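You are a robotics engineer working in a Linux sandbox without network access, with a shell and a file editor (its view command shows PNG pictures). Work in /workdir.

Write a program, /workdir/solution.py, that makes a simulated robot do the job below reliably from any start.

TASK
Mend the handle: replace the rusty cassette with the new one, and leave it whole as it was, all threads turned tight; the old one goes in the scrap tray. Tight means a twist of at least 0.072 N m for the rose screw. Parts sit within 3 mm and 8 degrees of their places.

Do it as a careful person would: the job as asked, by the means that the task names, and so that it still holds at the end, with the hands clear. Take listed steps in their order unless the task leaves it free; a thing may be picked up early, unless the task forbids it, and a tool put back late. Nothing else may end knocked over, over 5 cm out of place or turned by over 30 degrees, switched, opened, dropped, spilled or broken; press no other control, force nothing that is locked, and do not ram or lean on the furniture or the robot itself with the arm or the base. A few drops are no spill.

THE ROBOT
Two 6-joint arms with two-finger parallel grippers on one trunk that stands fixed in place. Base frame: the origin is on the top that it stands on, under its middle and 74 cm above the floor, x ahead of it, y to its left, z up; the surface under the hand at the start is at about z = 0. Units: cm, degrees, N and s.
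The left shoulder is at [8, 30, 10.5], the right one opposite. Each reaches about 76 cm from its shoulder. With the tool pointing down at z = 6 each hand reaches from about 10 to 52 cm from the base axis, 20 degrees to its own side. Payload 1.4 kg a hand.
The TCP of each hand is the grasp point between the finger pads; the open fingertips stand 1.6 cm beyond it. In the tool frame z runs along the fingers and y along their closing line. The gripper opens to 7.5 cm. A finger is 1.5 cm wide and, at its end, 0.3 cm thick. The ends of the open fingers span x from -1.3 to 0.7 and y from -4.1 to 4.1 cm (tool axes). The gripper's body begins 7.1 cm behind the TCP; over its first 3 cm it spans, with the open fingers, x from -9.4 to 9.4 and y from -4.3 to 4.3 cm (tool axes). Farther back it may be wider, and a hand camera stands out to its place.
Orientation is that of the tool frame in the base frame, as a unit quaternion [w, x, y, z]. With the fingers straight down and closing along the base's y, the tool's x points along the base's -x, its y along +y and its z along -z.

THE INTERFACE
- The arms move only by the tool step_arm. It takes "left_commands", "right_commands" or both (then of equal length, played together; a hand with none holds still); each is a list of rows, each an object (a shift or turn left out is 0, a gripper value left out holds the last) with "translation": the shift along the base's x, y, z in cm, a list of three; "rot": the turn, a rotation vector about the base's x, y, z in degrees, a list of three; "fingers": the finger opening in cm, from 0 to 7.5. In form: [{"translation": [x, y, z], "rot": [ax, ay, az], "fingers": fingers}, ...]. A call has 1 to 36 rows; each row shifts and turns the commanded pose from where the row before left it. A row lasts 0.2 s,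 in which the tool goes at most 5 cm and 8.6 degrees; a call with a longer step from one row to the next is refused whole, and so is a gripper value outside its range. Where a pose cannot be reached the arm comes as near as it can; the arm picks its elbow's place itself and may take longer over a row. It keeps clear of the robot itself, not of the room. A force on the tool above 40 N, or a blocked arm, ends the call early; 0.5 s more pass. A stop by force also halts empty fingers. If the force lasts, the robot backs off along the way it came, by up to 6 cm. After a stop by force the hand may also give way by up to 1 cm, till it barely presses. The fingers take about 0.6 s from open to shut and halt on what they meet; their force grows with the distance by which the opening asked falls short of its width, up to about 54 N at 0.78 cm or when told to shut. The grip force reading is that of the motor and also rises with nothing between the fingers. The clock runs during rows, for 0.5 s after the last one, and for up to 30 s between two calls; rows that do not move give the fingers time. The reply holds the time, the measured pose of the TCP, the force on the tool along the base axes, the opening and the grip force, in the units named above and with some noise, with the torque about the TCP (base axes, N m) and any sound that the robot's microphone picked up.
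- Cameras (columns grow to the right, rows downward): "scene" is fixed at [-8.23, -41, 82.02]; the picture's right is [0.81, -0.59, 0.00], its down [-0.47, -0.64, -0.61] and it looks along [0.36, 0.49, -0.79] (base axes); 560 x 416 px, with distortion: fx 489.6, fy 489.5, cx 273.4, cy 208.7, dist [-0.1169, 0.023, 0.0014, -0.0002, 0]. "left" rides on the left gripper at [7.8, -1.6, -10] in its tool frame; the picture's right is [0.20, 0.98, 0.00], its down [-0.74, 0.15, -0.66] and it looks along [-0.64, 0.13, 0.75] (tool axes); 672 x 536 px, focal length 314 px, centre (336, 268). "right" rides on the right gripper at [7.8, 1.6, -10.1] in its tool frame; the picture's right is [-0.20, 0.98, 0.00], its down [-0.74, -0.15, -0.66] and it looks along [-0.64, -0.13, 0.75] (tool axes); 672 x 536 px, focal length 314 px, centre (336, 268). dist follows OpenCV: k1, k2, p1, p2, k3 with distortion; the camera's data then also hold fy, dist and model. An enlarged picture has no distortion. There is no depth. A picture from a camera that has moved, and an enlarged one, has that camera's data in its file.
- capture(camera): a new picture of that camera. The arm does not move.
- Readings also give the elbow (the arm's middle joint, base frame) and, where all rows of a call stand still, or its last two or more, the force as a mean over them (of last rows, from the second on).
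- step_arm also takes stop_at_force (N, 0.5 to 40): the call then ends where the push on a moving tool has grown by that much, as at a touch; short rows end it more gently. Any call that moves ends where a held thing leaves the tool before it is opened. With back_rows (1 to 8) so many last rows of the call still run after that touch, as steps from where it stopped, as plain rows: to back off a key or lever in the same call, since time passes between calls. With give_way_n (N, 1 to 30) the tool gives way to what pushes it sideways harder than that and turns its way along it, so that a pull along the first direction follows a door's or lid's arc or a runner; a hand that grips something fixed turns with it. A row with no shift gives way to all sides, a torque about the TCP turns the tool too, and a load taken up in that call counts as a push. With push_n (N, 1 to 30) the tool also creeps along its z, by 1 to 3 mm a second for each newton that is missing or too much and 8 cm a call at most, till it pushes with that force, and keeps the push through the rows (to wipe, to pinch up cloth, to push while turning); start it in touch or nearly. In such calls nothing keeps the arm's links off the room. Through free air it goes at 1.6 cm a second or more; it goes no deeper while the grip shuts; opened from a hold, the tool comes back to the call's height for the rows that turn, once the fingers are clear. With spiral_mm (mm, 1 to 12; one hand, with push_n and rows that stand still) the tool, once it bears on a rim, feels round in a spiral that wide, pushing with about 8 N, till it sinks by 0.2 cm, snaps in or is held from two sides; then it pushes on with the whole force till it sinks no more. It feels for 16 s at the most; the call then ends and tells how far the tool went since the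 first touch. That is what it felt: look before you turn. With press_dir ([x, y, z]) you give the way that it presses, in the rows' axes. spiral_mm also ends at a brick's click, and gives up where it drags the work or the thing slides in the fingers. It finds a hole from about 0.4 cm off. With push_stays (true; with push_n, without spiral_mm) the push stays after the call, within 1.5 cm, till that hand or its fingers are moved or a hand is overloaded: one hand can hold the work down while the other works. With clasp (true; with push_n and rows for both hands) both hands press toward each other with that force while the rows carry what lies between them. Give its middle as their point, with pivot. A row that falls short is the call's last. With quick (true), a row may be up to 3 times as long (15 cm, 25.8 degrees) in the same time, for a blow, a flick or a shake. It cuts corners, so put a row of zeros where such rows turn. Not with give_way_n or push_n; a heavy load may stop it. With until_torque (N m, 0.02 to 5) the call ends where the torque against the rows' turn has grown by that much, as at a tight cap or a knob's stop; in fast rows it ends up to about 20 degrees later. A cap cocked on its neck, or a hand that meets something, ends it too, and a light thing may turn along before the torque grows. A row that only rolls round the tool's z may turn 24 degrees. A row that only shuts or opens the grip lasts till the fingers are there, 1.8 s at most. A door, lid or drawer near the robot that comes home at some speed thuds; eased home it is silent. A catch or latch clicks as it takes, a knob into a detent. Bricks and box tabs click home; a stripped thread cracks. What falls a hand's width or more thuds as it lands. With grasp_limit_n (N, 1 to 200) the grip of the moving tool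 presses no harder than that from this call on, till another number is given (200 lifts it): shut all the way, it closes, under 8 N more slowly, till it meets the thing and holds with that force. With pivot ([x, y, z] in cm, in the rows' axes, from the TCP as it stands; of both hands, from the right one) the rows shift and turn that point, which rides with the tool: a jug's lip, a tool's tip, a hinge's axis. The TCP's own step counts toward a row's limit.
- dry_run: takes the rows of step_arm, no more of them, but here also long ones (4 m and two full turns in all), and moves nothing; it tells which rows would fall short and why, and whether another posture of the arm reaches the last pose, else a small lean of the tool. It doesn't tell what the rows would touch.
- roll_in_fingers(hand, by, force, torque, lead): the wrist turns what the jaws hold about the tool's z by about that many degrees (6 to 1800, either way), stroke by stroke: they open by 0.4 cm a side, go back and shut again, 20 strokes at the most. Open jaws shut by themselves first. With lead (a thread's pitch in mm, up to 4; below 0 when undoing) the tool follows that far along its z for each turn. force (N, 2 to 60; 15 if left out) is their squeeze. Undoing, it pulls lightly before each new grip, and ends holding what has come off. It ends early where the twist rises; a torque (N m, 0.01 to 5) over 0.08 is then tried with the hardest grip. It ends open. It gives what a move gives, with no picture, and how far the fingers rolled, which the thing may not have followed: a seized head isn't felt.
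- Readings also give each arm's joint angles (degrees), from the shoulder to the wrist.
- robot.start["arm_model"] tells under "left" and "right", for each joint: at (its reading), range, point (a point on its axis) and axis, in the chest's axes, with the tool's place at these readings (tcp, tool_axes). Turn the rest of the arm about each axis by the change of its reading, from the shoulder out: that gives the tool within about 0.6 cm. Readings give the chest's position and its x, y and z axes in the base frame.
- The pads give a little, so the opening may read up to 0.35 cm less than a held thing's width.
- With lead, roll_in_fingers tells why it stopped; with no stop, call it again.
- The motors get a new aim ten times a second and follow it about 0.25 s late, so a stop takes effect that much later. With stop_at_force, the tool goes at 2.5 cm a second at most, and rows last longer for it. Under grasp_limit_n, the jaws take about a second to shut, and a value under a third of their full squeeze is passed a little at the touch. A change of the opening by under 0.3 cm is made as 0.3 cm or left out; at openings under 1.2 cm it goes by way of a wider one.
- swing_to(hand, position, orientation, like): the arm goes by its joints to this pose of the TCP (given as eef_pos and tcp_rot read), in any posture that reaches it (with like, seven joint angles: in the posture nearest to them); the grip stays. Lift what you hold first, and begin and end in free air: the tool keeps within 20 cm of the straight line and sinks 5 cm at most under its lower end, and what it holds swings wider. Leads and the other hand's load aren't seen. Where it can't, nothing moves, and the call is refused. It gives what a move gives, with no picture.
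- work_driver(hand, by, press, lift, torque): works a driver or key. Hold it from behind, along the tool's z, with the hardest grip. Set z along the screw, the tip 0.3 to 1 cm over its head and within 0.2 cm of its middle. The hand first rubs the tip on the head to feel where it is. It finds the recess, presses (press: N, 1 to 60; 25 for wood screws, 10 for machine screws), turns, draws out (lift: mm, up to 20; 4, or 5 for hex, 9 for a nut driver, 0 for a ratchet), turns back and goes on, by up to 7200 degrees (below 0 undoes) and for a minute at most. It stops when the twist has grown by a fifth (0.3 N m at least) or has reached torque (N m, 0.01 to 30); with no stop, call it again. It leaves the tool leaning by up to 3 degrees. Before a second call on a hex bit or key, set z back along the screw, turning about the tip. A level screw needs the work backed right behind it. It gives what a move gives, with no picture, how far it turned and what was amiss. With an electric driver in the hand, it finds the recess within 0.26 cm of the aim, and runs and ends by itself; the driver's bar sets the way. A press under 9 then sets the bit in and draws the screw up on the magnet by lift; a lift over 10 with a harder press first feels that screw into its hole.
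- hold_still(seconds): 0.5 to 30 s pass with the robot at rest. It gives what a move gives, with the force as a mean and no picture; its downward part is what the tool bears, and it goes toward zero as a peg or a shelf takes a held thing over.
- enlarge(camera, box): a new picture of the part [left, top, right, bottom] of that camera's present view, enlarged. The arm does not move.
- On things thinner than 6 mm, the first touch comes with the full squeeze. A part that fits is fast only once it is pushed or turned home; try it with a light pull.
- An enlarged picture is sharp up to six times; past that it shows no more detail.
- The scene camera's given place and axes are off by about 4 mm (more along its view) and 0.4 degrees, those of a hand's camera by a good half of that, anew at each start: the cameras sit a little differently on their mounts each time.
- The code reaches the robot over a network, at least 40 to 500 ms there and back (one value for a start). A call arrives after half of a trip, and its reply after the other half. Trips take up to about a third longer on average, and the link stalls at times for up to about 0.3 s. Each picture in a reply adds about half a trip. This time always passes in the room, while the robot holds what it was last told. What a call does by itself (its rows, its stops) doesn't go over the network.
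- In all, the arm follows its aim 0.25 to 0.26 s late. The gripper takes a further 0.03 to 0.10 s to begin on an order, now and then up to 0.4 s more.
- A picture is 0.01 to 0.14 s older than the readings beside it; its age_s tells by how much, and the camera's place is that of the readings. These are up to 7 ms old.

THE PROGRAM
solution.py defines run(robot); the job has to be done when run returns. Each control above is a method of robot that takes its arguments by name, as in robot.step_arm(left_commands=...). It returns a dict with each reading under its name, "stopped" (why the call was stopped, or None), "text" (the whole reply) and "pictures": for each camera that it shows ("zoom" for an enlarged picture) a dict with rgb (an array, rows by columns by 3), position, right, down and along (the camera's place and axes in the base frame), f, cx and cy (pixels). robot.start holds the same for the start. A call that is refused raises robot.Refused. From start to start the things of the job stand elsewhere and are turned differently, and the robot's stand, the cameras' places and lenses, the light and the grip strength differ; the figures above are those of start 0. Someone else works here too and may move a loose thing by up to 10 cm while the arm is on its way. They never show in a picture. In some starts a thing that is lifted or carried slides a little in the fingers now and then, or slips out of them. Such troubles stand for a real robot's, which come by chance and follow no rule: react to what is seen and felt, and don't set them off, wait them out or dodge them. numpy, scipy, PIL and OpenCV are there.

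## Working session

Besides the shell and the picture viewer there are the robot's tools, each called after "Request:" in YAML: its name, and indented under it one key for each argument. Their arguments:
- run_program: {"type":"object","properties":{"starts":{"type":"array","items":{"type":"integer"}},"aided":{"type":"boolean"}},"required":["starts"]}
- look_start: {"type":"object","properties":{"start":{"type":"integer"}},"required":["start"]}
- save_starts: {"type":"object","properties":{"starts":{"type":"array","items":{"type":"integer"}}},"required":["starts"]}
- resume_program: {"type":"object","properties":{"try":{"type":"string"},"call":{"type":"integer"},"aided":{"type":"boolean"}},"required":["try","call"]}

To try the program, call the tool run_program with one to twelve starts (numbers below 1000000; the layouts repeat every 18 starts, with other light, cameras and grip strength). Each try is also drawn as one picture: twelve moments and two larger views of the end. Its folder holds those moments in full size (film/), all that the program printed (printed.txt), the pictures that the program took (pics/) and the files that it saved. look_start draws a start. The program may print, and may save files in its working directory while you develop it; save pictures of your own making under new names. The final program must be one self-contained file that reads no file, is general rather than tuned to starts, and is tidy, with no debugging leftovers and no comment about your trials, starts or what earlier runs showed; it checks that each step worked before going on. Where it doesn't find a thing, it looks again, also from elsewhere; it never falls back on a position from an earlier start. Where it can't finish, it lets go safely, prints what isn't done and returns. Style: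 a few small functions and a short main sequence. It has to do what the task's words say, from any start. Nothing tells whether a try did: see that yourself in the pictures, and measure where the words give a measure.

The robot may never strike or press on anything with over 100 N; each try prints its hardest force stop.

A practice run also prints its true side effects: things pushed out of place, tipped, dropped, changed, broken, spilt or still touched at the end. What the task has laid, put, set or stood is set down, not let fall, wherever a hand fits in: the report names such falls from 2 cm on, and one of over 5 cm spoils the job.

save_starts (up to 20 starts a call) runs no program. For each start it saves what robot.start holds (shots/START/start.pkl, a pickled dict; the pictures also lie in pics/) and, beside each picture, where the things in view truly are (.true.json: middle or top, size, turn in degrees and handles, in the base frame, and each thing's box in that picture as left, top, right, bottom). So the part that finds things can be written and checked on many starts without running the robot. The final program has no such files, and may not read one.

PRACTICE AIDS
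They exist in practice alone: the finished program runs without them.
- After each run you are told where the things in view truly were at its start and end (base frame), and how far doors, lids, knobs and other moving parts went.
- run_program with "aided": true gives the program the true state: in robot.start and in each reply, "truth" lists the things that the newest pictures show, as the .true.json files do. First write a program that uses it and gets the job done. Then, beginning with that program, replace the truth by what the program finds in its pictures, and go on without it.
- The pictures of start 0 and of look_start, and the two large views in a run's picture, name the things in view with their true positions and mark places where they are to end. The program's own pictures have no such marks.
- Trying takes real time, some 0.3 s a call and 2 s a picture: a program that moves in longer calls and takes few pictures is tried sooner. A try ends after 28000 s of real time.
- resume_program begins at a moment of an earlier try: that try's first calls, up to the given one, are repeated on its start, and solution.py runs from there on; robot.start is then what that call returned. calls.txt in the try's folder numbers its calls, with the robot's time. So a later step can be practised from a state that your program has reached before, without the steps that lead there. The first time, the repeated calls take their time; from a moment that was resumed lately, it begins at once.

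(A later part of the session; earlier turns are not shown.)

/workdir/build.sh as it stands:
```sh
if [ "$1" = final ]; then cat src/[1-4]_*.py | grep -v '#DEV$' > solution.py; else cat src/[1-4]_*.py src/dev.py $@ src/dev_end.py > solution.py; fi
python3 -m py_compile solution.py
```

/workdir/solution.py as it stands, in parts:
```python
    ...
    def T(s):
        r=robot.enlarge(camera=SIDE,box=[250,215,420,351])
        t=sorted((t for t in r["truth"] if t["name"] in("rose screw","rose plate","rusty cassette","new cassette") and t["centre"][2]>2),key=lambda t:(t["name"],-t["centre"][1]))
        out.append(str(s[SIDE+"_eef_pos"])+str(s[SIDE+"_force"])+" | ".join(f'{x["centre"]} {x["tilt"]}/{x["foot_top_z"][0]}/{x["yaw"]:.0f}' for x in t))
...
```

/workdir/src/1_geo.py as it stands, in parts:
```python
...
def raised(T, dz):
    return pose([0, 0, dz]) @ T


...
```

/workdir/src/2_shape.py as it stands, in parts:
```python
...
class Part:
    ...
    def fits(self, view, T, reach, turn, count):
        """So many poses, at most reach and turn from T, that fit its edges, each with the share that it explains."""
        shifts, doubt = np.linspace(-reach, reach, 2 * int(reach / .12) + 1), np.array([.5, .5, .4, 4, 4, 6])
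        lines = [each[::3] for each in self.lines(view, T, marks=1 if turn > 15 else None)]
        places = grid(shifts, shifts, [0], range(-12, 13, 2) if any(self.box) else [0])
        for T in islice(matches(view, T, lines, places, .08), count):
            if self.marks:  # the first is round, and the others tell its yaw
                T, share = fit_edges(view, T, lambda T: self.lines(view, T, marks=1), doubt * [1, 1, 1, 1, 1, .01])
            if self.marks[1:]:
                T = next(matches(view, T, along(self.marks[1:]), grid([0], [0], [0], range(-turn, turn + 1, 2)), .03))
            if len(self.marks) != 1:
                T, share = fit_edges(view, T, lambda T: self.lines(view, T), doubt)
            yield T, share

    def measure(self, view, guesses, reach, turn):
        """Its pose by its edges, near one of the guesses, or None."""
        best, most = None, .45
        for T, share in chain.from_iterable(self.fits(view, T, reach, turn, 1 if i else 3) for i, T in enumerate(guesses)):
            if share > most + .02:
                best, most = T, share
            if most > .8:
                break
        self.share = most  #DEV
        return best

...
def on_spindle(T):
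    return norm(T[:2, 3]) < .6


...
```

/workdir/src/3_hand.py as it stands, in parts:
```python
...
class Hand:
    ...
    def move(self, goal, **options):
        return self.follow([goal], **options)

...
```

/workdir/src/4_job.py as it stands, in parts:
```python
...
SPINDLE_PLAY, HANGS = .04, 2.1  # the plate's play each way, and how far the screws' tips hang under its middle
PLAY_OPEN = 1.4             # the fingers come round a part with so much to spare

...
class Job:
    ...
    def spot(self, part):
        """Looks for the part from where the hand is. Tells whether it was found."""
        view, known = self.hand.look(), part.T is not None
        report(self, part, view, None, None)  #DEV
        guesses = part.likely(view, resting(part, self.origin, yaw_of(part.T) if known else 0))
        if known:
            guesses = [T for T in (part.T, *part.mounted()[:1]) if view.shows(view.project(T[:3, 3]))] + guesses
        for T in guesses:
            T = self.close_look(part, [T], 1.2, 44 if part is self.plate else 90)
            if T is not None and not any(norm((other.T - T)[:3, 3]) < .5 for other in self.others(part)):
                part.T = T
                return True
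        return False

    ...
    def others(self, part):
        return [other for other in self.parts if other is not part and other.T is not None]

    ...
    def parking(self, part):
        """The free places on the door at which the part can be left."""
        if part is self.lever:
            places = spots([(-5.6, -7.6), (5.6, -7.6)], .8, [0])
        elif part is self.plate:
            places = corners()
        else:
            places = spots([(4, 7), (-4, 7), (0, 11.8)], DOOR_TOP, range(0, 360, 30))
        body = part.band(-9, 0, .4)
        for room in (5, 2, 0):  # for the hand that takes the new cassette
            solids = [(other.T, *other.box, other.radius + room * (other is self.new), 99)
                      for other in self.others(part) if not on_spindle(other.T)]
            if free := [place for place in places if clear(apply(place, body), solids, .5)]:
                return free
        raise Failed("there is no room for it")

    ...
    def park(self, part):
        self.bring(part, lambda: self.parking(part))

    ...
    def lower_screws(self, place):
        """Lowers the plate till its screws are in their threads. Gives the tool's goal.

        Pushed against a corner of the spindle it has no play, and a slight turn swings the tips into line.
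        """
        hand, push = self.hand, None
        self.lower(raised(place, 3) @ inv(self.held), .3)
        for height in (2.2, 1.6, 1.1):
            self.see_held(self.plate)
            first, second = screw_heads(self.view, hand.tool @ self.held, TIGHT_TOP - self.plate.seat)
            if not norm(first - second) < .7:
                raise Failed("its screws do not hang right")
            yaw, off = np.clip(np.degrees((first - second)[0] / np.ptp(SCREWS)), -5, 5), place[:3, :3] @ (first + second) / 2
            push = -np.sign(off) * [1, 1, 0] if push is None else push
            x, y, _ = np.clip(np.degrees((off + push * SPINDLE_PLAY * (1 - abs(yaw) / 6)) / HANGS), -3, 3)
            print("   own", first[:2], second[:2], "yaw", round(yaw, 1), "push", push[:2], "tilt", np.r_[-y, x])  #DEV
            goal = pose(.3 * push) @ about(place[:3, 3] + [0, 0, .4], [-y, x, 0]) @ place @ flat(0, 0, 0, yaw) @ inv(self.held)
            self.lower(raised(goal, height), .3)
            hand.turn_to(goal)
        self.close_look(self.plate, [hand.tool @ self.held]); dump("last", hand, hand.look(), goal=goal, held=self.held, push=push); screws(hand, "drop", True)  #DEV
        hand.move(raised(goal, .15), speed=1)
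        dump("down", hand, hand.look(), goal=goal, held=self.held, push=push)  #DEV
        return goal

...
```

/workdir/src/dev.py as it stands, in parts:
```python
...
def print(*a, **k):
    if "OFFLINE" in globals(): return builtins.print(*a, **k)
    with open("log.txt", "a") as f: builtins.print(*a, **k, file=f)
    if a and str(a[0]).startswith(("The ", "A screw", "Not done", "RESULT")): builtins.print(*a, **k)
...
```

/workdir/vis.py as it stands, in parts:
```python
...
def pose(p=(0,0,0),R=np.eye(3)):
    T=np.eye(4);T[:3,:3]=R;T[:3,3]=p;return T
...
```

```bash
cd /workdir && cat > t22.py <<'E'
import glob,re,collections,sys
H=collections.defaultdict(list)
for f in glob.glob('runs/05[458]_start*/log.txt'):
    for l in open(f):
        m=re.match(r'\s+see plate \[(.*?)\] (\S+) -> \[.*\| err \[(.*?)\] (\S+)',l)
        if m:
            p=[float(x) for x in m[1].split()]
            k=('spindle' if abs(p[0])<1 else 'corner', 'seat' if p[2]<4.8 else 'on' if p[2]<8.2 else 'above')
            H[k].append(int(float(m[4])))
for k,v in H.items(): print(k,sorted(collections.Counter(v).items()))
E
python3 t22.py; grep -h "see lever" runs/05[458]_start*/log.txt runs/03[45]_start*/log.txt | awk '{print}' | sed 's/  */ /g' | grep -v "\[0. 0. 6.1\]" | grep -v " 0.8\] 0 ->" | cut -c1-130 | head -70
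```

```text
('spindle', 'seat') [(-8, 1), (-7, 3), (-5, 2), (-4, 2), (-3, 1), (-2, 4), (-1, 32), (0, 220), (1, 15), (2, 2), (3, 5), (4, 6), (6, 3), (7, 4), (15, 1)]
('spindle', 'above') [(-1, 6), (0, 110), (1, 3), (3, 1)]
('corner', 'on') [(-1, 1), (0, 12), (1, 1)]
('corner', 'seat') [(-1, 5), (0, 22)]
('spindle', 'on') [(-1, 1), (0, 23)]
 see lever [-5.39 -7.55 4.27] -0 -> [-0.03 0.05 -0.11] [-1.2 -0.4 -0.1] 0.8 | err [ 0.1 0. -0. ] -0 
 see lever [-5.79 -7.71 0.88] -0 -> [-0.01 0.02 -0.01] [-0. -0.1 -0.1] 0.93 | err [ 0.1 -0.1 0.1] 0 
 see lever [-0.01 0.01 9.62] 0 -> [ 0.06 0.21 -0.1 ] [-1.6 -1.8 -0.5] 0.77 | err [ 0.1 0.2 -0.1] -0 
 see lever [-5.57 -7.54 4.27] -0 -> [ 0. -0.13 0.24] [ 0.7 -0.3 0.2] 0.84 | err [ 0. -0. 0.2] -0 
 see lever [ 5.61 -7.57 4.23] -0 -> [0.1 0.13 0.04] [-1. -0.4 0.1] 0.74 | err [ 0. 0.1 -0.1] -0 
 see lever [-5.74 -7.63 4.26] -1 -> [-0.08 0.04 -0.05] [ 0.1 -0.3 0.4] 0.83 | err [-0. -0.2 0.1] -0 
 see lever [-5.67 -7.53 0.93] -0 -> [ 0.07 -0.04 -0.06] [-0.1 -0. -0.2] 0.93 | err [ 0.1 -0. 0.1] 0 
 see lever [ 0.06 -0.12 9.39] -0 -> [-0.08 0.23 -0.11] [-0.8 -0.2 -0.8] 0.77 | err [ 0.1 0. -0. ] 0 
 see lever [-5.39 -7.68 4.2 ] -0 -> [0.15 0.03 0.01] [-0.3 -0.8 0.3] 0.91 | err [ 0.1 -0. 0. ] 0 
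 see lever [-5.77 -7.7 4.2 ] -0 -> [-0.1 -0.14 0.1 ] [-2.9 -0.3 0.1] 0.83 | err [ 0. -0.1 0.6] -0 
 see lever [-5.53 -7.79 4.4 ] 0 -> [-0.11 0. 0.01] [ 0.2 -0.6 -0.3] 0.89 | err [-0. -0.1 0.1] -0 
 see lever [-5.51 -7.55 0.89] -0 -> [ 0.09 0.04 -0.04] [-0. 0.1 0. ] 0.94 | err [-0. 0. 0.1] -0 
 see lever [-0.04 0.09 9.51] -0 -> [-0.07 0.07 -0.02] [ 0. -0.3 -0.5] 0.86 | err [ 0.1 -0. -0. ] 0 
 see lever [ 5.65 -7.72 4.3 ] 0 -> [ 0.02 -0.07 0.09] [-0.3 -0.4 0.3] 0.87 | err [-0. -0.1 0.1] 0 
 see lever [ 5.58 -7.59 0.88] -0 -> [ 0.05 0.01 -0.07] [ 0.5 0.2 -0. ] 0.9 | err [-0.1 -0.1 0. ] -0 
 see lever [-0.14 0.11 9.39] 1 -> [ 0.03 -0.2 0.1 ] [-0.5 -0.2 0.4] 0.86 | err [ 0. -0.2 0.2] -0 
 see lever [-5.41 -7.57 4.49] -0 -> [ 0.15 0.29 -0.38] [-0.4 -0. 0.1] 0.8 | err [ 0. 0.3 -0.4] -0 
 see lever [-5.76 -7.86 0.86] -1 -> [ 0.08 -0.04 -0. ] [ 0.1 0.3 -0. ] 0.94 | err [ 0.1 -0.1 0.1] 0 
 see lever [ 0.11 -0.16 9.76] -0 -> [ 0.07 -0.08 0.07] [-2.1 -0. 1.3] 0.83 | err [-0. -0.1 0.8] 0 
 see lever [ 5.49 -7.54 4.3 ] 0 -> [-0.02 0.04 0.14] [-0. -0.7 -0.3] 0.94 | err [-0.1 0. -0.1] -0 
 see lever [ 5.41 -7.68 0.78] -0 -> [ 0.16 -0.1 -0.03] [ 0.6 0.5 -0.2] 0.92 | err [-0.1 -0. -0. ] -0 
 see lever [-0.02 -0.16 9.44] 0 -> [-0.04 0.18 0.05] [-0.5 -0.3 -0. ] 0.87 | err [ 0. -0.1 0.1] 0 
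 see lever [-5.67 -7.51 4.25] 0 -> [-0.1 0.15 0.06] [-0.1 -0.1 -0.1] 0.85 | err [ 0. -0. 0.] 0 
 see lever [ 5.66 -7.74 4.13] -0 -> [0.14 0. 0.1 ] [-0. -0.6 -0.1] 0.83 | err [ 0. -0. 0.] -0 
 see lever [ 5.59 -7.56 0.94] 0 -> [ 0.07 -0.15 -0.01] [-0. 0.2 -0.2] 0.94 | err [-0. -0.1 0.1] -0 
 see lever [-0.07 0.16 9.3 ] 0 -> [ 0.15 0.05 -0.06] [-1.8 -0.8 0.3] 0.78 | err [ 0.1 -0.1 -0.1] 0 
 see lever [-5.6 -7.8 4.37] -0 -> [-0.02 0.01 0.05] [ 0.1 -0.4 -0.1] 0.81 | err [-0. 0. 0.] -0 
 see lever [ 5.8 -7.52 4.41] -0 -> [0.03 0.01 0.09] [ 1.2 -0.6 0.2] 0.83 | err [-0.1 0. -0. ] 0 
 see lever [ 5.61 -7.52 0.84] -0 -> [ 0.08 -0.12 -0.03] [-0. 0.1 -0.1] 0.94 | err [-0.1 -0.1 0. ] -0 
 see lever [0.01 0.05 9.37] -0 -> [0.07 0.06 0.11] [1.1 0. 1.3] 0.73 | err [ 0.1 -0.1 0.2] 1 
 see lever [ 5.82 -7.6 4.38] -0 -> [-0.13 0.04 0.1 ] [ 1.4 -0. 1. ] 0.82 | err [-0. -0. 0.2] 1 
 see lever [-5.82 -7.68 4.15] 0 -> [ 0. 0.21 -0.15] [0.6 0. 0. ] 0.76 | err [ 0.1 0.2 -0.2] 0 
 see lever [-5.64 -7.57 4.07] -0 -> [ 0.12 -0.75 -1.05] [5.7 0.3 1.6] 0.7 | err [ 0.2 -0.7 -0.8] 1 
 see lever [ 5.58 -7.27 4.23] 0 -> [-0.03 0.01 0.14] [-1. 0.4 -0.2] 0.67 | err [ 0. -0.9 0.2] 1 
 see lever [-5.93 -7.75 4.17] -0 -> [0. 0.22 0.17] [-1.1 -0.6 -0.4] 0.63 | err [ 0.2 -0.6 0.3] 0 
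 see lever [-5.52 -7.69 4.5 ] -0 -> [-0.06 -0.17 0.17] [-0.3 0.1 0. ] 0.84 | err [ 0. -0. 0.1] -0 
 see lever [-5.57 -7.47 4.38] -0 -> [-0. 0.02 0.13] [-0.2 -0.3 0.2] 0.9 | err [ 0. -0. 0.1] 0 
 see lever [-5.55 -7.42 4.2 ] -0 -> [ 0.07 -0. 0.03] [ 0.3 -0.4 0.1] 0.88 | err [0. 0. 0.] 0 
 see lever [-5.43 -7.68 4.32] -0 -> [0.16 0.02 0. ] [-0.1 -0.4 0.1] 0.81 | err [ 0. -0. 0.] -0 
 see lever [-5.53 -7.76 4.4 ] 0 -> [-0.07 0.09 -0.03] [-0.3 -0.3 -0.3] 0.81 | err [ 0. -0. 0.1] 0 
 see lever [ 5.7 -7.62 4.42] -0 -> [-0.05 -0. 0.04] [-1.1 -0.3 -0.2] 0.85 | err [-0. 0. -0.] -0 
 see lever [-5.49 -7.61 4.23] -0 -> [0. 0.06 0.02] [-0. -0.3 0.2] 0.94 | err [ 0. -0. 0.] 0 
 see lever [-5.55 -7.48 4.3 ] 0 -> [-0.04 0.06 0.12] [ 0.6 -0.4 0.1] 0.79 | err [0. 0. 0.1] 0 
 see lever [-5.69 -7.51 4.36] -0 -> [ 0.16 -0.1 0.11] [-0.2 -0.7 0.3] 0.82 | err [-0. -0.2 0.1] -0 
 see lever [-5.63 -7.39 4.25] 0 -> [ 0.04 -0.11 0.07] [ 0. -0.4 -0. ] 0.89 | err [ 0. -0.1 0.1] 0 
 see lever [-5.62 -7.65 0.93] 0 -> [ 0.06 -0.07 0.02] [ 0. 0.1 -0.2] 0.92 | err [-0.1 -0.1 0.1] -0 
 see lever [ 0. -0.08 9.33] -0 -> [0.04 0.48 0.05] [-0.7 -0.7 1.1] 0.71 | err [0. 0.4 0.9] 1 
 see lever [0.09 0.16 9.27] -0 -> [-0. -0.52 -0.01] [-0.8 0.1 -0.1] 0.73 | err [-0. -0.1 0.8] 1 
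 see lever [-5.62 -7.7 4.29] 0 -> [0.06 0.01 0.11] [-0.2 -0.6 0. ] 0.92 | err [ 0. -0.1 0.1] 0 
 see lever [-5.6 -7.56 0.9 ] 0 -> [ 0.12 -0. 0.03] [-0. -0.1 -0.2] 0.94 | err [ 0. -0. 0.1] 0 
 see lever [-0.07 0.01 9.38] -0 -> [0.03 0.08 0.05] [-0.1 0.1 1.4] 0.83 | err [ 0.1 -0.1 0.1] 0 
 see lever [-5.84 -7.48 4.33] -0 -> [ 0.06 -0.04 -0.01] [ 0.3 -0.3 0.4] 0.72 | err [ 0. -0.1 0.1] 0 
 see lever [-5.46 -7.68 4.32] -0 -> [-0.05 -0.04 -0.07] [-0.1 -0.2 -0.4] 0.88 | err [-0. 0. 0.1] -0 
 see lever [-5.7 -7.73 0.86] -0 -> [-0.06 0.01 0.03] [0.1 0.2 0. ] 0.95 | err [ 0. -0.1 0.1] -0 
 see lever [ 0.16 -0.13 9.27] -0 -> [-0.02 0.01 -0.05] [ 0.4 -0.1 0.1] 0.79 | err [0. 0. 0.] 0 
 see lever [ 5.81 -7.84 4.49] -1 -> [-0.12 -0.31 0.3 ] [-1.5 0.4 0. ] 0.79 | err [-0.2 -0.3 0.2] -1 
 see lever [-5.6 -7.53 4.32] -1 -> [ 0.04 -0.18 0.3 ] [ 2. -0.6 0.9] 0.84 | err [-0.1 -0.2 0.4] 0 
 see lever [-5.58 -7.47 0.96] -1 -> [ 0.14 -0.02 -0.02] [-0.1 0.2 -0.1] 0.94 | err [ 0. -0.1 0.1] 0 
 see lever [ 0.02 -0.08 9.13] 0 -> [0.05 0.02 0.06] [1.6 0.5 0.9] 0.8 | err [ 0.1 -0. 0.1] 1 
 see lever [-5.51 -7.56 4.27] -0 -> [ 0.06 -0.14 0.05] [-0.2 -0.2 -0. ] 0.75 | err [-0. -0.3 0.1] -0 
 see lever [-5.55 -7.43 0.88] -0 -> [ 0.11 -0.03 -0.02] [ 0.1 0.5 -0.1] 0.94 | err [ 0.1 -0. 0.1] -0 
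 see lever [ 0.04 -0.04 9.54] 0 -> [ 0.11 0.07 -0.06] [ 0.2 -0.7 0.5] 0.82 | err [ 0.1 0.1 -0. ] 1 
 see lever [-5.63 -7.71 4.41] -0 -> [ 0.03 -0.09 0.03] [-0.3 -0. 0.2] 0.81 | err [-0. -0.3 0.1] 0 
 see lever [-5.5 -7.41 0.86] 0 -> [ 0.08 -0.15 0.05] [-0.1 0.1 -0.2] 0.94 | err [-0. -0. 0.1] -0 
 see lever [-0.05 -0.17 9.42] -0 -> [0.1 0.12 0.09] [-0. 0.5 1.5] 0.69 | err [-0. -0. 0.1] 0 
 see lever [-5.48 -7.74 4.36] 0 -> [-0.04 0.04 0.03] [-0.6 0.3 0.1] 0.82 | err [-0. -0.1 0.1] 0 
 see lever [-5.59 -7.62 0.93] 0 -> [ 0.12 -0.02 -0.03] [-0.2 -0.1 -0.2] 0.93 | err [ 0. -0. 0.1] 0 
 see lever [-0.14 0.07 9.27] -0 -> [ 0.01 0.09 -0.05] [ 0.1 0.1 -0. ] 0.87 | err [-0. -0. 0.1] -0 
 see lever [ 5.41 -7.84 4.47] -0 -> [-0.09 0.04 -0.02] [ 0. -0.3 -0.2] 0.79 | err [-0.1 -0.1 0. ] -1 
 see lever [-5.49 -7.43 4.36] 0 -> [-0.03 0.11 -0.05] [0.6 0. 0.3] 0.77 | err [0.1 0. 0. ] 0 
```

```bash
cd /workdir && cp -r src src_bak7 && python3 - <<'E'
import re
p='src/2_shape.py'; s=open(p).read()
s=s.replace('''        shifts, doubt = np.linspace(-reach, reach, 2 * int(reach / .12) + 1), np.array([.5, .5, .4, 4, 4, 6])
''','''        if self.marks and on_spindle(T) and T[2, 3] < SPINDLE_TOP - .8:
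            turn = 0    # the spindle holds its yaw, and hides the hole that tells it
        shifts, doubt = np.linspace(-reach, reach, 2 * int(reach / .12) + 1), np.array([.5, .5, .4, 4, 4, 6 if turn else .01])
''')
s=s.replace("if share > most + .02:","if share > most + .05:").replace("best, most = None, .45","best, most = None, .42")
open(p,'w').write(s)
p='src/4_job.py'; s=open(p).read()
s=s.replace('''            if T is not None and not any(norm((other.T - T)[:3, 3]) < .5 for other in self.others(part)):
''','''            if T is not None and not any(norm((other.T - T)[:3, 3]) < .5 and abs(other.radius - part.radius) < .2
                                         for other in self.others(part)):
''')
s=s.replace('''        if part is self.plate:
            hand.move(raised(goal, 1), speed=.25, stop_at_force=15)
''','''        if part is self.plate and on_spindle(part.T):   # held in a corner, it takes both screws up in a known place
            hand.move(pose([PUSH, PUSH, .1]) @ goal)
            hand.move(pose([PUSH, PUSH, 1.2]) @ goal, speed=.25, stop_at_force=15)
''')
s=s.replace("goal = pose(.3 * push) @","goal = pose(PUSH * push) @")
s=s.replace("PLAY_OPEN = 1.4 ","PUSH = .35                  # aimed so far beyond its play, the plate lies against the spindle\nPLAY_OPEN = 1.4 ")
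open(p,'w').write(s)
E
cat > x9.py <<'E'
_m = Job.mount
def mount(job, part):
    _m(job, part)
    if part is job.plate:
        for k in range(3):
            job.park(part); _m(job, part)
Job.mount = mount
E
sh build.sh x9.py; cat ins4.py; grep -n "def bring" -A8 src/4_job.py | head -12
```

```text
import sys,glob,re
for d in sorted(glob.glob(f'runs/{sys.argv[1]}_*')):
    print(d[5:]); own=turn=drop='';n=0
    for l in open(d+'/log.txt'):
        if l.startswith('   own'): own=re.sub(r'\s+',' ',l[7:-1])
        if l.startswith('   turn'): turn=re.sub(r'\s+',' ',re.search(r'turn (\[.*?\])',l)[1])
        if l.startswith('truly') and own:
            t=eval(l[15:l.rindex(')]')+2]); s=t[2:]
            r='ok' if len(s)==2 and all(x[1]==0 and x[2]==3.3 for x in s) else ' '.join(f'{x[1]}/{x[2]}@{x[0][0]},{x[0][1]}' for x in s if x[1] or x[2]!=3.3)+(' LOST' if len(s)<2 else '')
            print('  ',own,turn,'->',r); own=''
            if len(s)<2 or max(x[1] for x in s)>60: break
265:    def bring(self, part, places):
266-        """Takes the part to one of the places(), through whatever happens to it on the way."""
267-        self.load, self.tried, laid = part, [], False
268-        for _ in range(10):
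269-            try:
270-                if self.held is None:
271-                    if (laid or part in (self.rusty, self.new)) and any(near(part.T, T, part.period) for T in places()):
272-                        return
273-                    self.pick(part, places())
```

Request:
run_program:
  starts: [224,225,226,227,228,229,230,231,232,233,234,235]
  aided: true

```text
start 224: the program ran to its end; ended at 1321 s after 697 calls; force stops 0; side effects: none; picture: runs/060_start224/film.png
truly, at the start (base frame, cm): new cassette middle [29.6, -14.8, 0.5], turned 86.0 degrees; rose cover middle [28.0, -2.5, 4.8], turned -90.0 degrees; door lever middle [28.0, 2.4, 8.1], turned -90.0 degrees; handle scrap top [40.9, 28.2, 0.4], turned -97.0 degrees; scrap tray middle [40.9, 28.2, 1.1], turned -97.0 degrees; cross screwdriver middle [20.7, 29.5, 1.5], turned -122.0 degrees; door handle leaflet middle [61.0, 2.5, 13.3], turned -98.0 degrees
truly, at the end (base frame, cm): new cassette middle [28.0, -2.5, 4.0], turned 90.0 degrees; rose plate middle [28.0, -2.5, 4.9], turned 90.0 degrees; rose cover middle [28.0, -2.5, 4.8], turned -89.0 degrees; door lever middle [28.0, 2.4, 8.1], turned -90.0 degrees; rusty cassette middle [38.8, 28.8, 0.9], turned -60.0 degrees; handle scrap top [40.9, 28.2, 0.4], turned -97.0 degrees; cross screwdriver middle [20.7, 29.5, 1.5], turned -122.0 degrees; scrap tray middle [40.9, 28.2, 1.1], turned -97.0 degrees
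The lever: something is in the way down.
RESULT ended 1320.6

start 225: the program ran to its end; ended at 848 s after 503 calls; force stops 0; side effects: none; picture: runs/060_start225/film.png
truly, at the start (base frame, cm): new cassette middle [31.0, -16.8, 0.5], turned 157.0 degrees; rose cover middle [33.0, -7.5, 4.8], turned -90.0 degrees; door lever middle [33.0, -2.6, 8.1], turned -90.0 degrees; handle scrap top [41.6, 19.9, 0.4], turned -116.0 degrees; scrap tray middle [41.6, 19.9, 1.1], turned -116.0 degrees; cross screwdriver middle [26.9, 26.5, 1.5], turned -66.0 degrees; door handle leaflet middle [61.3, 6.0, 13.3], turned -90.0 degrees
truly, at the end (base frame, cm): new cassette middle [33.0, -7.5, 4.0], turned -87.0 degrees; rose plate middle [33.0, -7.5, 4.9], turned -88.0 degrees; rose screw middle [28.8, -7.1, 3.8], turned -133.0 degrees; rose screw middle [32.6, -8.5, 5.6], turned -109.0 degrees; rose cover middle [29.0, -0.4, 4.8], turned -120.0 degrees; door lever middle [38.6, -10.2, 2.8], turned -91.0 degrees; rusty cassette middle [40.5, 20.3, 0.9], turned -60.0 degrees; handle scrap top [41.6, 19.9, 0.4], turned -116.0 degrees; cross screwdriver middle [26.9, 26.5, 1.5], turned -66.0 degrees; scrap tray middle [41.6, 19.9, 1.1], turned -116.0 degrees; door handle leaflet middle [61.3, 6.0, 13.3], turned -90.0 degrees
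The plate: it does not come off.
The new cassette: the right hand was stopped on its way.
The plate: a screw has missed its thread.
The plate: the right hand cannot reach [-0.3  0.3 13.6].
Not done, as the right hand cannot reach [-0.3  0.3 11. ]: fit the plate, tighten the first screw, tighten the second screw, press on the cover, press on the lever.
RESULT ended 847.8

start 226: the program ran to its end; ended at 797 s after 482 calls; force stops 0; side effects: none; picture: runs/060_start226/film.png
truly, at the start (base frame, cm): new cassette middle [16.9, -7.6, 0.5], turned 165.0 degrees; rose cover middle [33.0, -12.5, 4.8], turned -90.0 degrees; door lever middle [33.0, -7.6, 8.1], turned -90.0 degrees; handle scrap top [43.0, 19.4, 0.4], turned -69.0 degrees; scrap tray middle [43.0, 19.4, 1.1], turned -69.0 degrees; cross screwdriver middle [26.5, 20.7, 1.5], turned -103.0 degrees; door handle leaflet middle [64.8, -12.9, 13.3], turned -83.0 degrees
truly, at the end (base frame, cm): new cassette middle [33.0, -12.5, 4.0], turned 90.0 degrees; rose plate middle [28.0, 4.5, 2.1], turned -152.0 degrees; rose screw middle [29.7, -14.0, 5.0], turned -17.0 degrees; rose screw middle [26.5, 3.5, 2.2], turned 112.0 degrees; rose cover middle [29.1, -5.6, 4.8], turned -90.0 degrees; door lever middle [27.4, -15.2, 2.8], turned -90.0 degrees; rusty cassette middle [42.0, 20.1, 0.9], turned -60.0 degrees; handle scrap top [43.0, 19.4, 0.4], turned -69.0 degrees; cross screwdriver middle [26.5, 20.7, 1.5], turned -103.0 degrees; scrap tray middle [43.0, 19.4, 1.1], turned -69.0 degrees
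The new cassette: it is not where it was.
The plate: it has slid in the fingers.
The plate: the hand cannot put it down anywhere.
The plate: the hand cannot put it down anywhere.
The plate: the hand cannot put it down anywhere.
The plate: the hand cannot put it down anywhere.
The plate: the hand cannot put it down anywhere.
The plate: the hand cannot put it down anywhere.
The plate: the hand cannot put it down anywhere.
The plate: the hand cannot put it down anywhere.
The plate: the hand cannot put it down anywhere.
Not done, as the plate could not be moved: fit the plate, tighten the first screw, tighten the second screw, press on the cover, press on the lever.
The plate: the hand cannot put it down anywhere.
The plate: the hand cannot put it down anywhere.
The plate: the hand cannot put it down anywhere.
The plate: the hand cannot put it down anywhere.
The plate: the hand cannot put it down anywhere.
The plate: the hand cannot put it down anywhere.
The plate: the hand cannot put it down anywhere.
The plate: the hand cannot put it down anywhere.
The plate: the hand cannot put it down anywhere.
The plate: the hand cannot put it down anywhere.
RESULT ended 796.9

start 227: the program ran to its end; ended at 1547 s after 1065 calls; force stops 0; side effects: none; picture: runs/060_start227/film.png
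truly, at the start (base frame, cm): new cassette middle [18.8, -15.7, 0.5], turned 123.0 degrees; rose cover middle [28.0, -2.5, 4.8], turned -90.0 degrees; door lever middle [28.0, 2.4, 8.1], turned -90.0 degrees; handle scrap top [36.3, 30.4, 0.4], turned -90.0 degrees; scrap tray middle [36.3, 30.4, 1.1], turned -90.0 degrees; cross screwdriver middle [20.8, 21.8, 1.5], turned -56.0 degrees; door handle leaflet middle [60.0, -3.4, 13.3], turned -94.0 degrees
truly, at the end (base frame, cm): new cassette middle [28.0, -2.5, 4.0], turned 90.0 degrees; rose plate middle [28.0, -2.5, 4.9], turned 93.0 degrees; rose screw middle [28.0, -4.3, 4.2], turned 53.0 degrees; rose screw middle [28.0, -0.7, 4.2], turned -155.0 degrees; rose cover middle [28.0, -2.5, 4.8], turned -86.0 degrees; door lever middle [28.0, 2.4, 8.1], turned -90.0 degrees; rusty cassette middle [34.7, 30.5, 0.9], turned -89.0 degrees; handle scrap top [36.3, 30.4, 0.4], turned -90.0 degrees; scrap tray middle [36.3, 30.4, 1.1], turned -90.0 degrees; cross screwdriver middle [20.8, 21.8, 1.5], turned -56.0 degrees
The plate: a screw has missed its thread.
The plate: a screw has missed its thread.
The plate: a screw has missed its thread.
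The plate: a screw has missed its thread.
The plate: a screw has missed its thread.
The plate: a screw has missed its thread.
The plate: a screw has missed its thread.
RESULT ended 1546.8

start 228: the program ran to its end; ended at 801 s after 559 calls; force stops 0; side effects: none; picture: runs/060_start228/film.png
truly, at the start (base frame, cm): new cassette middle [32.7, -25.4, 0.5], turned -123.0 degrees; rose cover middle [23.0, -22.5, 4.8], turned -90.0 degrees; door lever middle [23.0, -17.6, 8.1], turned -90.0 degrees; handle scrap top [33.5, 0.7, 0.4], turned -90.0 degrees; door handle leaflet middle [57.0, -5.0, 13.3], turned -84.0 degrees; scrap tray middle [33.5, 0.7, 1.1], turned -90.0 degrees; cross screwdriver middle [15.1, 4.8, 1.5], turned -84.0 degrees
truly, at the end (base frame, cm): new cassette middle [23.0, -22.5, 4.0], turned -86.0 degrees; rose plate middle [29.4, -27.9, 3.9], turned -135.0 degrees; rose screw middle [30.5, -26.4, 3.3], turned 40.0 degrees; rose screw middle [28.5, -22.1, 3.8], turned 155.0 degrees; rose cover middle [19.0, -15.6, 4.8], turned -60.0 degrees; door lever middle [17.2, -25.4, 2.8], turned -90.0 degrees; rusty cassette middle [33.1, -0.3, 0.9], turned -60.0 degrees; handle scrap top [33.5, 0.7, 0.4], turned -90.0 degrees; cross screwdriver middle [15.1, 4.8, 1.5], turned -84.0 degrees
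The plate: a screw has missed its thread.
The plate: its screws do not hang right.
The plate: its screws do not hang right.
The plate: its screws do not hang right.
The plate: its screws do not hang right.
The plate: its screws do not hang right.
The plate: its screws do not hang right.
The plate: its screws do not hang right.
The plate: its screws do not hang right.
Not done, as the plate could not be moved: fit the plate, tighten the first screw, tighten the second screw, press on the cover, press on the lever.
RESULT ended 800.8

start 229: the program ran to its end; ended at 1543 s after 1001 calls; force stops 1, the hardest at 40 N; side effects: none; picture: runs/060_start229/film.png
truly, at the start (base frame, cm): new cassette middle [19.1, -21.5, 0.5], turned -31.0 degrees; rose cover middle [33.0, -17.5, 4.8], turned -90.0 degrees; door lever middle [33.0, -12.6, 8.1], turned -90.0 degrees; handle scrap top [41.1, 14.9, 0.4], turned -70.0 degrees; scrap tray middle [41.1, 14.9, 1.1], turned -70.0 degrees; cross screwdriver middle [25.4, 8.9, 1.5], turned -102.0 degrees; door handle leaflet middle [64.3, -5.1, 13.3], turned -91.0 degrees
truly, at the end (base frame, cm): rose cover middle [33.0, -17.5, 4.8], turned -93.0 degrees; door lever middle [33.0, -12.6, 8.1], turned -90.0 degrees; rusty cassette middle [40.5, 13.8, 0.9], turned -60.0 degrees; handle scrap top [41.1, 14.9, 0.4], turned -70.0 degrees; cross screwdriver middle [25.4, 8.9, 1.5], turned -102.0 degrees; scrap tray middle [41.1, 14.9, 1.1], turned -70.0 degrees
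The new cassette: something is in the way down.
The plate: a screw has missed its thread.
The plate: a screw has missed its thread.
The plate: a screw has missed its thread.
The plate: a screw has missed its thread.
The plate: a screw has missed its thread.
RESULT ended 1542.9

start 230: the program ran to its end; ended at 1148 s after 716 calls; force stops 0; side effects: none; picture: runs/060_start230/film.png
truly, at the start (base frame, cm): rose cover middle [33.0, -7.5, 4.8], turned -90.0 degrees; door lever middle [33.0, -2.6, 8.1], turned -90.0 degrees; handle scrap top [45.5, 25.9, 0.4], turned -67.0 degrees; scrap tray middle [45.5, 25.9, 1.1], turned -67.0 degrees; cross screwdriver middle [31.9, 19.5, 1.5], turned -93.0 degrees; door handle leaflet middle [67.8, 1.9, 13.3], turned -96.0 degrees
truly, at the end (base frame, cm): new cassette middle [33.0, -7.5, 4.0], turned 90.0 degrees; rose plate middle [26.5, -12.9, 3.9], turned -45.0 degrees; rose screw middle [25.2, -11.6, 3.3], turned 136.0 degrees; rose cover middle [36.4, -0.4, 4.8], turned -90.0 degrees; door lever middle [38.6, -10.1, 2.8], turned -90.0 degrees; rusty cassette middle [44.4, 26.3, 0.9], turned 60.0 degrees; handle scrap top [45.5, 25.9, 0.4], turned -67.0 degrees; cross screwdriver middle [31.9, 19.5, 1.5], turned -93.0 degrees; scrap tray middle [45.5, 25.9, 1.1], turned -67.0 degrees
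The plate: the right hand was stopped on its way.
The plate: it is not where it was.
The plate: something is in the way down.
The plate: something is in the way down.
The plate: something is in the way down.
The plate: something is in the way down.
The plate: it is not where it was.
The plate: its screws do not hang right.
The plate: its screws do not hang right.
The plate: its screws do not hang right.
Not done, as the plate could not be moved: fit the plate, tighten the first screw, tighten the second screw, press on the cover, press on the lever.
RESULT ended 1148.2

start 231: the program ran to its end; ended at 1480 s after 808 calls; force stops 0; side effects: none; picture: runs/060_start231/film.png
truly, at the start (base frame, cm): new cassette middle [33.9, -24.7, 0.5], turned -72.0 degrees; rose cover middle [28.0, -2.5, 4.8], turned -90.0 degrees; door lever middle [28.0, 2.4, 8.1], turned -90.0 degrees; handle scrap top [41.0, 29.5, 0.4], turned -63.0 degrees; scrap tray middle [41.0, 29.5, 1.1], turned -63.0 degrees; cross screwdriver middle [21.2, 32.2, 1.5], turned -122.0 degrees; door handle leaflet middle [57.2, -4.7, 13.3], turned -95.0 degrees
truly, at the end (base frame, cm): new cassette middle [28.0, -2.5, 4.0], turned -87.0 degrees; rose plate middle [28.0, -2.5, 4.9], turned -93.0 degrees; rose screw middle [28.0, -0.7, 4.2], turned -2.0 degrees; rose cover middle [28.0, -2.5, 4.8], turned -81.0 degrees; door lever middle [28.0, 2.4, 8.1], turned -90.0 degrees; rusty cassette middle [39.3, 30.0, 0.9], turned -30.0 degrees; handle scrap top [41.0, 29.5, 0.4], turned -63.0 degrees; cross screwdriver middle [21.2, 32.2, 1.5], turned -122.0 degrees; scrap tray middle [41.0, 29.5, 1.1], turned -63.0 degrees
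The new cassette: no hand can take it where it has to go.
The new cassette: no hand can take it where it has to go.
The new cassette: no hand can take it where it has to go.
The new cassette: no hand can take it where it has to go.
The new cassette: no hand can take it where it has to go.
The new cassette: no hand can take it where it has to go.
The plate: a screw has missed its thread.
The cover: it is not where it was.
RESULT ended 1480.0

start 232: the program ran to its end; ended at 1435 s after 889 calls; force stops 0; side effects: none; picture: runs/060_start232/film.png
truly, at the start (base frame, cm): new cassette middle [38.4, -22.4, 0.5], turned 113.0 degrees; rose cover middle [33.0, 2.5, 4.8], turned -90.0 degrees; door lever middle [33.0, 7.4, 8.1], turned -90.0 degrees; handle scrap top [49.2, 31.5, 0.4], turned -104.0 degrees; scrap tray middle [49.2, 31.5, 1.1], turned -104.0 degrees; cross screwdriver middle [20.4, 26.7, 1.5], turned -63.0 degrees; door handle leaflet middle [60.8, -1.0, 13.3], turned -98.0 degrees
truly, at the end (base frame, cm): rose plate middle [33.0, 2.5, 4.9], turned -91.0 degrees; rose cover middle [33.0, 2.5, 4.8], turned -88.0 degrees; door lever middle [27.4, 0.0, 2.8], turned -89.0 degrees; cross screwdriver middle [20.4, 26.7, 1.5], turned -63.0 degrees; scrap tray middle [49.2, 31.5, 1.1], turned -104.0 degrees
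The rusty cassette: something is in the way down.
The new cassette: no hand can take it where it has to go.
The lever: something is in the way down.
The lever: something is in the way down.
The lever: something is in the way down.
The lever: something is in the way down.
The lever: something is in the way down.
The lever: something is in the way down.
The lever: something is in the way down.
The lever: something is in the way down.
The lever: something is in the way down.
The lever: something is in the way down.
Not done, as the lever could not be moved: press on the lever.
RESULT ended 1435.2

start 233: the program ran to its end; ended at 1658 s after 1198 calls; force stops 0; side effects: none; picture: runs/060_start233/film.png
truly, at the start (base frame, cm): new cassette middle [27.1, -38.9, 0.5], turned 119.0 degrees; rose cover middle [33.0, -17.5, 4.8], turned -90.0 degrees; door lever middle [33.0, -12.6, 8.1], turned -90.0 degrees; handle scrap top [50.7, 11.6, 0.4], turned -58.0 degrees; door handle leaflet middle [61.9, -22.7, 13.3], turned -106.0 degrees; scrap tray middle [50.7, 11.6, 1.1], turned -58.0 degrees; cross screwdriver middle [22.3, 1.5, 1.5], turned -106.0 degrees
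truly, at the end (base frame, cm): rose cover middle [33.0, -17.5, 4.8], turned -98.0 degrees; door lever middle [33.0, -12.6, 8.1], turned -90.0 degrees; rusty cassette middle [49.4, 12.2, 0.9], turned -60.0 degrees; handle scrap top [50.7, 11.6, 0.4], turned -58.0 degrees; door handle leaflet middle [61.9, -22.7, 13.3], turned -106.0 degrees; cross screwdriver middle [22.3, 1.5, 1.5], turned -106.0 degrees
The rusty cassette: something is in the way down.
The plate: a screw has missed its thread.
The plate: a screw has missed its thread.
The plate: a screw has missed its thread.
The plate: something is in the way down.
The plate: a screw has missed its thread.
The plate: a screw has missed its thread.
The plate: a screw has missed its thread.
The cover: the right hand was stopped on its way.
RESULT ended 1658.2

start 234: the program ran to its end; ended at 866 s after 495 calls; force stops 0; side effects: none; picture: runs/060_start234/film.png
truly, at the start (base frame, cm): rose cover middle [23.0, -12.5, 4.8], turned -90.0 degrees; door lever middle [23.0, -7.6, 8.1], turned -90.0 degrees; handle scrap top [33.6, 15.8, 0.4], turned -76.0 degrees; scrap tray middle [33.6, 15.8, 1.1], turned -76.0 degrees; door handle leaflet middle [54.1, 4.1, 13.3], turned -96.0 degrees; cross screwdriver middle [12.7, 7.0, 1.5], turned -109.0 degrees
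truly, at the end (base frame, cm): new cassette middle [23.0, -12.5, 4.0], turned -91.0 degrees; rose plate middle [29.4, -18.0, 3.9], turned -135.0 degrees; rose screw middle [27.4, -11.4, 3.8], turned -31.0 degrees; rose screw middle [22.7, -14.9, 5.3], turned -110.0 degrees; rose cover middle [19.1, -5.5, 4.8], turned -60.0 degrees; door lever middle [17.4, -15.1, 2.8], turned -90.0 degrees; rusty cassette middle [32.4, 16.5, 0.9], turned -60.0 degrees; handle scrap top [33.6, 15.8, 0.4], turned -76.0 degrees; scrap tray middle [33.6, 15.8, 1.1], turned -76.0 degrees; cross screwdriver middle [12.7, 7.0, 1.5], turned -109.0 degrees
The plate: a screw has missed its thread.
The plate: its screws do not hang right.
The plate: a screw has missed its thread.
The plate: its screws do not hang right.
The plate: its screws do not hang right.
The plate: its screws do not hang right.
The plate: its screws do not hang right.
The plate: its screws do not hang right.
The plate: its screws do not hang right.
The plate: its screws do not hang right.
Not done, as the plate could not be moved: fit the plate, tighten the first screw, tighten the second screw, press on the cover, press on the lever.
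RESULT ended 865.9

start 235: the program ran to its end; ended at 1274 s after 753 calls; force stops 0; side effects: none; picture: runs/060_start235/film.png
truly, at the start (base frame, cm): new cassette middle [22.5, -20.5, 0.5], turned 69.0 degrees; rose cover middle [28.0, -2.5, 4.8], turned -90.0 degrees; door lever middle [28.0, 2.4, 8.1], turned -90.0 degrees; handle scrap top [38.5, 27.8, 0.4], turned -76.0 degrees; scrap tray middle [38.5, 27.8, 1.1], turned -76.0 degrees; cross screwdriver middle [19.6, 22.6, 1.5], turned -113.0 degrees; door handle leaflet middle [57.5, -4.6, 13.3], turned -97.0 degrees
truly, at the end (base frame, cm): new cassette middle [28.0, -2.5, 4.0], turned 90.0 degrees; rose plate middle [28.0, -2.5, 4.9], turned -91.0 degrees; rose screw middle [28.0, -0.7, 4.3], turned -43.0 degrees; rose cover middle [28.0, -2.5, 4.8], turned -90.0 degrees; door lever middle [28.0, 2.4, 8.1], turned -90.0 degrees; rusty cassette middle [36.9, 27.8, 0.9], turned 0.0 degrees; cross screwdriver middle [19.6, 22.6, 1.5], turned -113.0 degrees; scrap tray middle [38.5, 27.8, 1.1], turned -76.0 degrees
RESULT ended 1274.2
```

```bash
cd /workdir; python3 ins4.py 060 | cut -c1-170
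```

```text
060_start224
   [-0.03 -0.02] [-0.03 -0.04] yaw -0.1 push [1. 1.] tilt [-0.26 0.28] [-0.24 -0.27 -0.15] -> ok
   [ 0.01 -0.03] [-0.04 -0.02] yaw 0.8 push [-1. -1.] tilt [ 0.14 -0.48] [0.46 0.19 0.09] -> ok
   [0.06 0.02] [-0. 0.02] yaw 0.9 push [-1. -1.] tilt [ 0.46 -0.13] [0.07 0.19 0.25] -> ok
   [-0.01 -0.05] [-0.03 -0.06] yaw 0.3 push [-1. -1.] tilt [-0.43 -0.59] [ 0.12 -0.2 -0.13] -> ok
060_start225
   [ 0.01 -0.03] [-0.04 -0.08] yaw 0.8 push [1. 1.] tilt [0.64 0.48] [-0.1 -0.19 0.07] -> 11/3.4@0.0,1.9 11/3.4@0.1,-1.9
060_start226
   [ 0.02 -0.04] [-0.03 -0.01] yaw 0.8 push [1. 1.] tilt [-0.26 0.73] [ 0.05 0.11 -0.12] -> ok
   [-0. -0.06] [-0.07 -0.06] yaw 1.1 push [-1. -1.] tilt [-0.69 0.02] [-0.12 -0.14 -0.1 ] -> ok
060_start227
   [-0.02 -0.01] [-0.04 0. ] yaw 0.4 push [-1. -1.] tilt [ 0.91 -0.21] [0.09 0.06 0.09] -> ok
   [0.01 0. ] [0.01 0.01] yaw -0.0 push [1. 1.] tilt [-0.98 0.87] [-0.49 0.04 -0.02] -> 12/3.4@-0.1,-1.7
   [0.19 0.12] [0.04 0.02] yaw 2.4 push [1. 1.] tilt [ 1.17 -2.54] [-0.32 0.1 -0.07] -> 13/3.4@-0.1,-1.8
   [-0.12 0.08] [-0.05 0.03] yaw -1.1 push [-1. 1.] tilt [0.69 1.38] [ 0.11 -0.17 0.48] -> 20/3.4@0.1,1.9
   [0.01 0.03] [-0.18 0.12] yaw 2.9 push [-1. 1.] tilt [1.48 1.72] [-0.05 -0.5 0.27] -> 17/3.3@-0.2,1.9
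   [0.05 0.03] [0.24 0.09] yaw -3.0 push [1. 1.] tilt [ 1.06 -3. ] [0.05 0.05 0.04] -> 4/2.8@-0.1,-1.9 13/3.4@0.2,1.7
   [-0.09 0.02] [-0.25 0.12] yaw 2.5 push [-1. 1.] tilt [1.19 3. ] [ 0.15 0.08 -0.06] -> ok
   [0.06 0.04] [-0.05 0.05] yaw 1.7 push [1. 1.] tilt [0.48 0.67] [ 0.15 -0.04 -0.14] -> ok
   [ 0.1 -0.01] [0.01 0.01] yaw 1.5 push [ 1. -1.] tilt [ 0.83 -0.65] [-0.13 -0.02 -0.18] -> 15/3.3@0.2,-1.7 11/3.4@0.1,1.9
   [-0.26 -0.01] [-0.25 -0.03] yaw -0.1 push [-1. -1.] tilt [0.51 3. ] [-0.1 -0.78 0.09] -> 17/3.3@-0.2,-1.9
   [0.2 0.1] [0.02 0.04] yaw 2.8 push [1. 1.] tilt [ 1.35 -2.48] [-0.13 -0.32 -0.12] -> ok
060_start228
   [-0.03 -0.03] [-0.03 -0.06] yaw 0.1 push [1. 1.] tilt [0.19 0.28] [-0.01 -0.34 0.1 ] -> ok
   [-0.02 -0.02] [-0.08 -0.01] yaw 1.1 push [1. 1.] tilt [-0.56 -0.46] [ 0.19 -0.04 -0.17] -> 15/3.3@0.2,-1.7
060_start229
   [-0.02 0. ] [ 0.02 -0.03] yaw -0.5 push [1. 1.] tilt [-0.55 0.98] [-0.06 0.07 0.03] -> ok
   [-0.03 -0.01] [-0.01 -0.02] yaw -0.3 push [1. 1.] tilt [-0.59 0.59] [ 0.25 -0.1 0.05] -> ok
   [0.22 0.08] [-0.03 -0.05] yaw 4.1 push [-1. -1.] tilt [-0.11 2.26] [-0.11 0.01 0.18] -> 13/3.2@0.2,-1.7
   [ 0.11 -0.02] [0.25 0.13] yaw -2.2 push [-1. -1.] tilt [-0.68 3. ] [-0.09 0.14 0.08] -> 3/3.7@-0.4,1.1
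   [-0.23 -0.13] [-0.07 -0.02] yaw -2.6 push [1. 1.] tilt [ 1.44 -3. ] [-0. 0.13 0.4 ] -> 4/4.5@-0.4,1.4 9/3.4@-0.2,-1.9
   [-0.28 -0.51] [-0.05 0.03] yaw -3.7 push [1. 1.] tilt [ 3. -3.] [-0.18 0.25 -0.31] -> 14/3.3@0.2,1.8 20/3.3@-0.2,-1.8
   [-0.21 0.12] [-0.15 -0.1 ] yaw -0.9 push [ 1. -1.] tilt [ 0.7 -3. ] [-0.51 -0.01 0.1 ] -> 9/3.4@-0.2,-1.7
   [-0.06 -0.04] [-0.24 0.13] yaw 2.9 push [ 1. -1.] tilt [-0.57 -3. ] [-0.21 -0.05 -0. ] -> ok
   [ 0.09 -0.01] [-0.12 0. ] yaw 3.3 push [1. 1.] tilt [-0.38 0.15] [-0.01 0.3 -0.11] -> ok
060_start230
   [-0.03 -0.06] [0.05 0.12] yaw -1.3 push [-1. -1.] tilt [ 0.05 -0.62] [-0.06 -0.51 -0.12] -> ok
   [-0.02 -0.01] [-0.05 0. ] yaw 0.5 push [1. 1.] tilt [-0.89 0.08] [ 0.29 0.14 -0.16] -> ok
   [-0.01 -0.03] [-0.07 -0.02] yaw 0.9 push [1. 1.] tilt [-0.24 -0.1 ] [-0.11 -0.08 0.11] -> ok
060_start231
   [-0. 0.02] [-0.01 0.01] yaw 0.1 push [1. 1.] tilt [-1.42 0.96] [-0.06 -0.18 0.44] -> 11/3.4@-0.1,1.8
   [-0.26 -0.04] [-0.05 -0.06] yaw -3.3 push [1. 1.] tilt [ 0.87 -3. ] [-0.15 0.2 0.31] -> ok
   [-0.09 -0.04] [ 0.07 -0.03] yaw -2.5 push [1. 1.] tilt [0.41 0.29] [-0.07 0.03 -0.14] -> ok
   [-0.09 -0.03] [ 0.06 -0.02] yaw -2.4 push [1. 1.] tilt [0.13 0.19] [ 0.29 0.14 -0.04] -> ok
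   [-0.09 -0.05] [ 0.07 -0.03] yaw -2.5 push [1. 1.] tilt [0.5 0.29] [-0.22 0.08 0.12] -> ok
060_start232
   [ 0.01 -0.1 ] [-0.03 -0.07] yaw 0.7 push [1. 1.] tilt [1.41 0.63] [-0.24 0.21 -0.17] -> ok
   [-0.04 -0.01] [-0.04 -0.02] yaw 0.0 push [1. 1.] tilt [-0.64 -0.05] [0.16 0.37 0.08] -> ok
   [-0.01 -0.02] [-0.04 -0.02] yaw 0.5 push [1. 1.] tilt [-0.42 0.31] [ 0.22 -0.09 0.06] -> ok
   [-0.03 -0.04] [ 0.02 -0.03] yaw -0.8 push [1. 1.] tilt [0.06 0.73] [ 0.1 -0.15 0.08] -> ok
060_start233
   [-0.02 -0.02] [-0.03 -0.02] yaw 0.1 push [ 1. -1.] tilt [1.64 0.5 ] [ 0.08 -0.04 -0.17] -> 15/3.4@-0.1,1.8
   [-0.18 0.07] [-0.03 -0.03] yaw -2.5 push [ 1. -1.] tilt [ 0.17 -2.2 ] [-0.1 -0.15 0.38] -> 15/3.3@-0.2,-1.8
   [-0.1 -0.02] [-0.16 -0.02] yaw 0.9 push [1. 1.] tilt [-0.35 -2.61] [-0.04 0.25 -0.19] -> ok
   [0.01 0.03] [-0.08 -0.07] yaw 1.3 push [1. 1.] tilt [-0.28 -0.06] [-0.01 0.19 -0.39] -> ok
   [ 0.03 -0.07] [-0.05 -0.06] yaw 1.3 push [1. 1.] tilt [0.85 0.62] [-0.02 -0.07 -0.33] -> 15/3.4@0.2,-1.8
   [ 0.07 -0.13] [-0.04 -0.07] yaw 1.7 push [-1. 1.] tilt [ 2.06 -0.43] [-0.11 -0.25 0.17] -> 11/3.4@0.1,1.8 16/3.3@0.2,-1.8
   [ 0.25 -0.07] [ 0.22 -0.02] yaw 0.4 push [-1. 1.] tilt [0.24 3. ] [ 0.27 -0.16 -0.02] -> 16/3.3@-0.2,1.9
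   [ 0.02 -0.02] [0.25 0.12] yaw -3.6 push [-1. -1.] tilt [-0.82 3. ] [-0.09 -0.19 0.41] -> 12/3.2@-0.2,-1.9
   [-0.11 -0.03] [-0.23 0.13] yaw 1.9 push [ 1. -1.] tilt [-0.5 -3. ] [ 0.2 -0.2 -0.45] -> ok
   [-0. 0.01] [-0.1 0.04] yaw 1.6 push [ 1. -1.] tilt [ 0.13 -0.56] [-0.07 -0.37 -0.1 ] -> ok
060_start234
   [-0.01 0. ] [ 0.01 -0.02] yaw -0.3 push [1. 1.] tilt [-0.81 1.05] [-0.13 0.09 0.15] -> 11/3.4@-0.1,1.7
   [-0.2 -0.23] [-0.03 0.11] yaw -2.8 push [1. 1.] tilt [ 1.12 -2.48] [-0.05 0.02 0.34] -> 84/3.1@4.4,1.1 38/3.2@-0.3,-3.1
060_start235
   [-0.03 -0.01] [-0.03 -0.04] yaw 0.1 push [1. 1.] tilt [-0.39 0.28] [ 0.11 -0.27 0.05] -> ok
   [-0.05 0. ] [-0.03 -0.02] yaw -0.3 push [1. 1.] tilt [-0.81 -0.09] [-0.21 -0.16 -0.12] -> ok
   [-0.05 -0.02] [ 0.02 -0.05] yaw -1.1 push [1. 1.] tilt [0.02 0.45] [ 0.18 -0. 0.36] -> ok
   [-0.07 0. ] [0.02 0.01] yaw -1.5 push [ 1. -1.] tilt [0.72 0.25] [-0.14 -0.11 -0.07] -> ok
```

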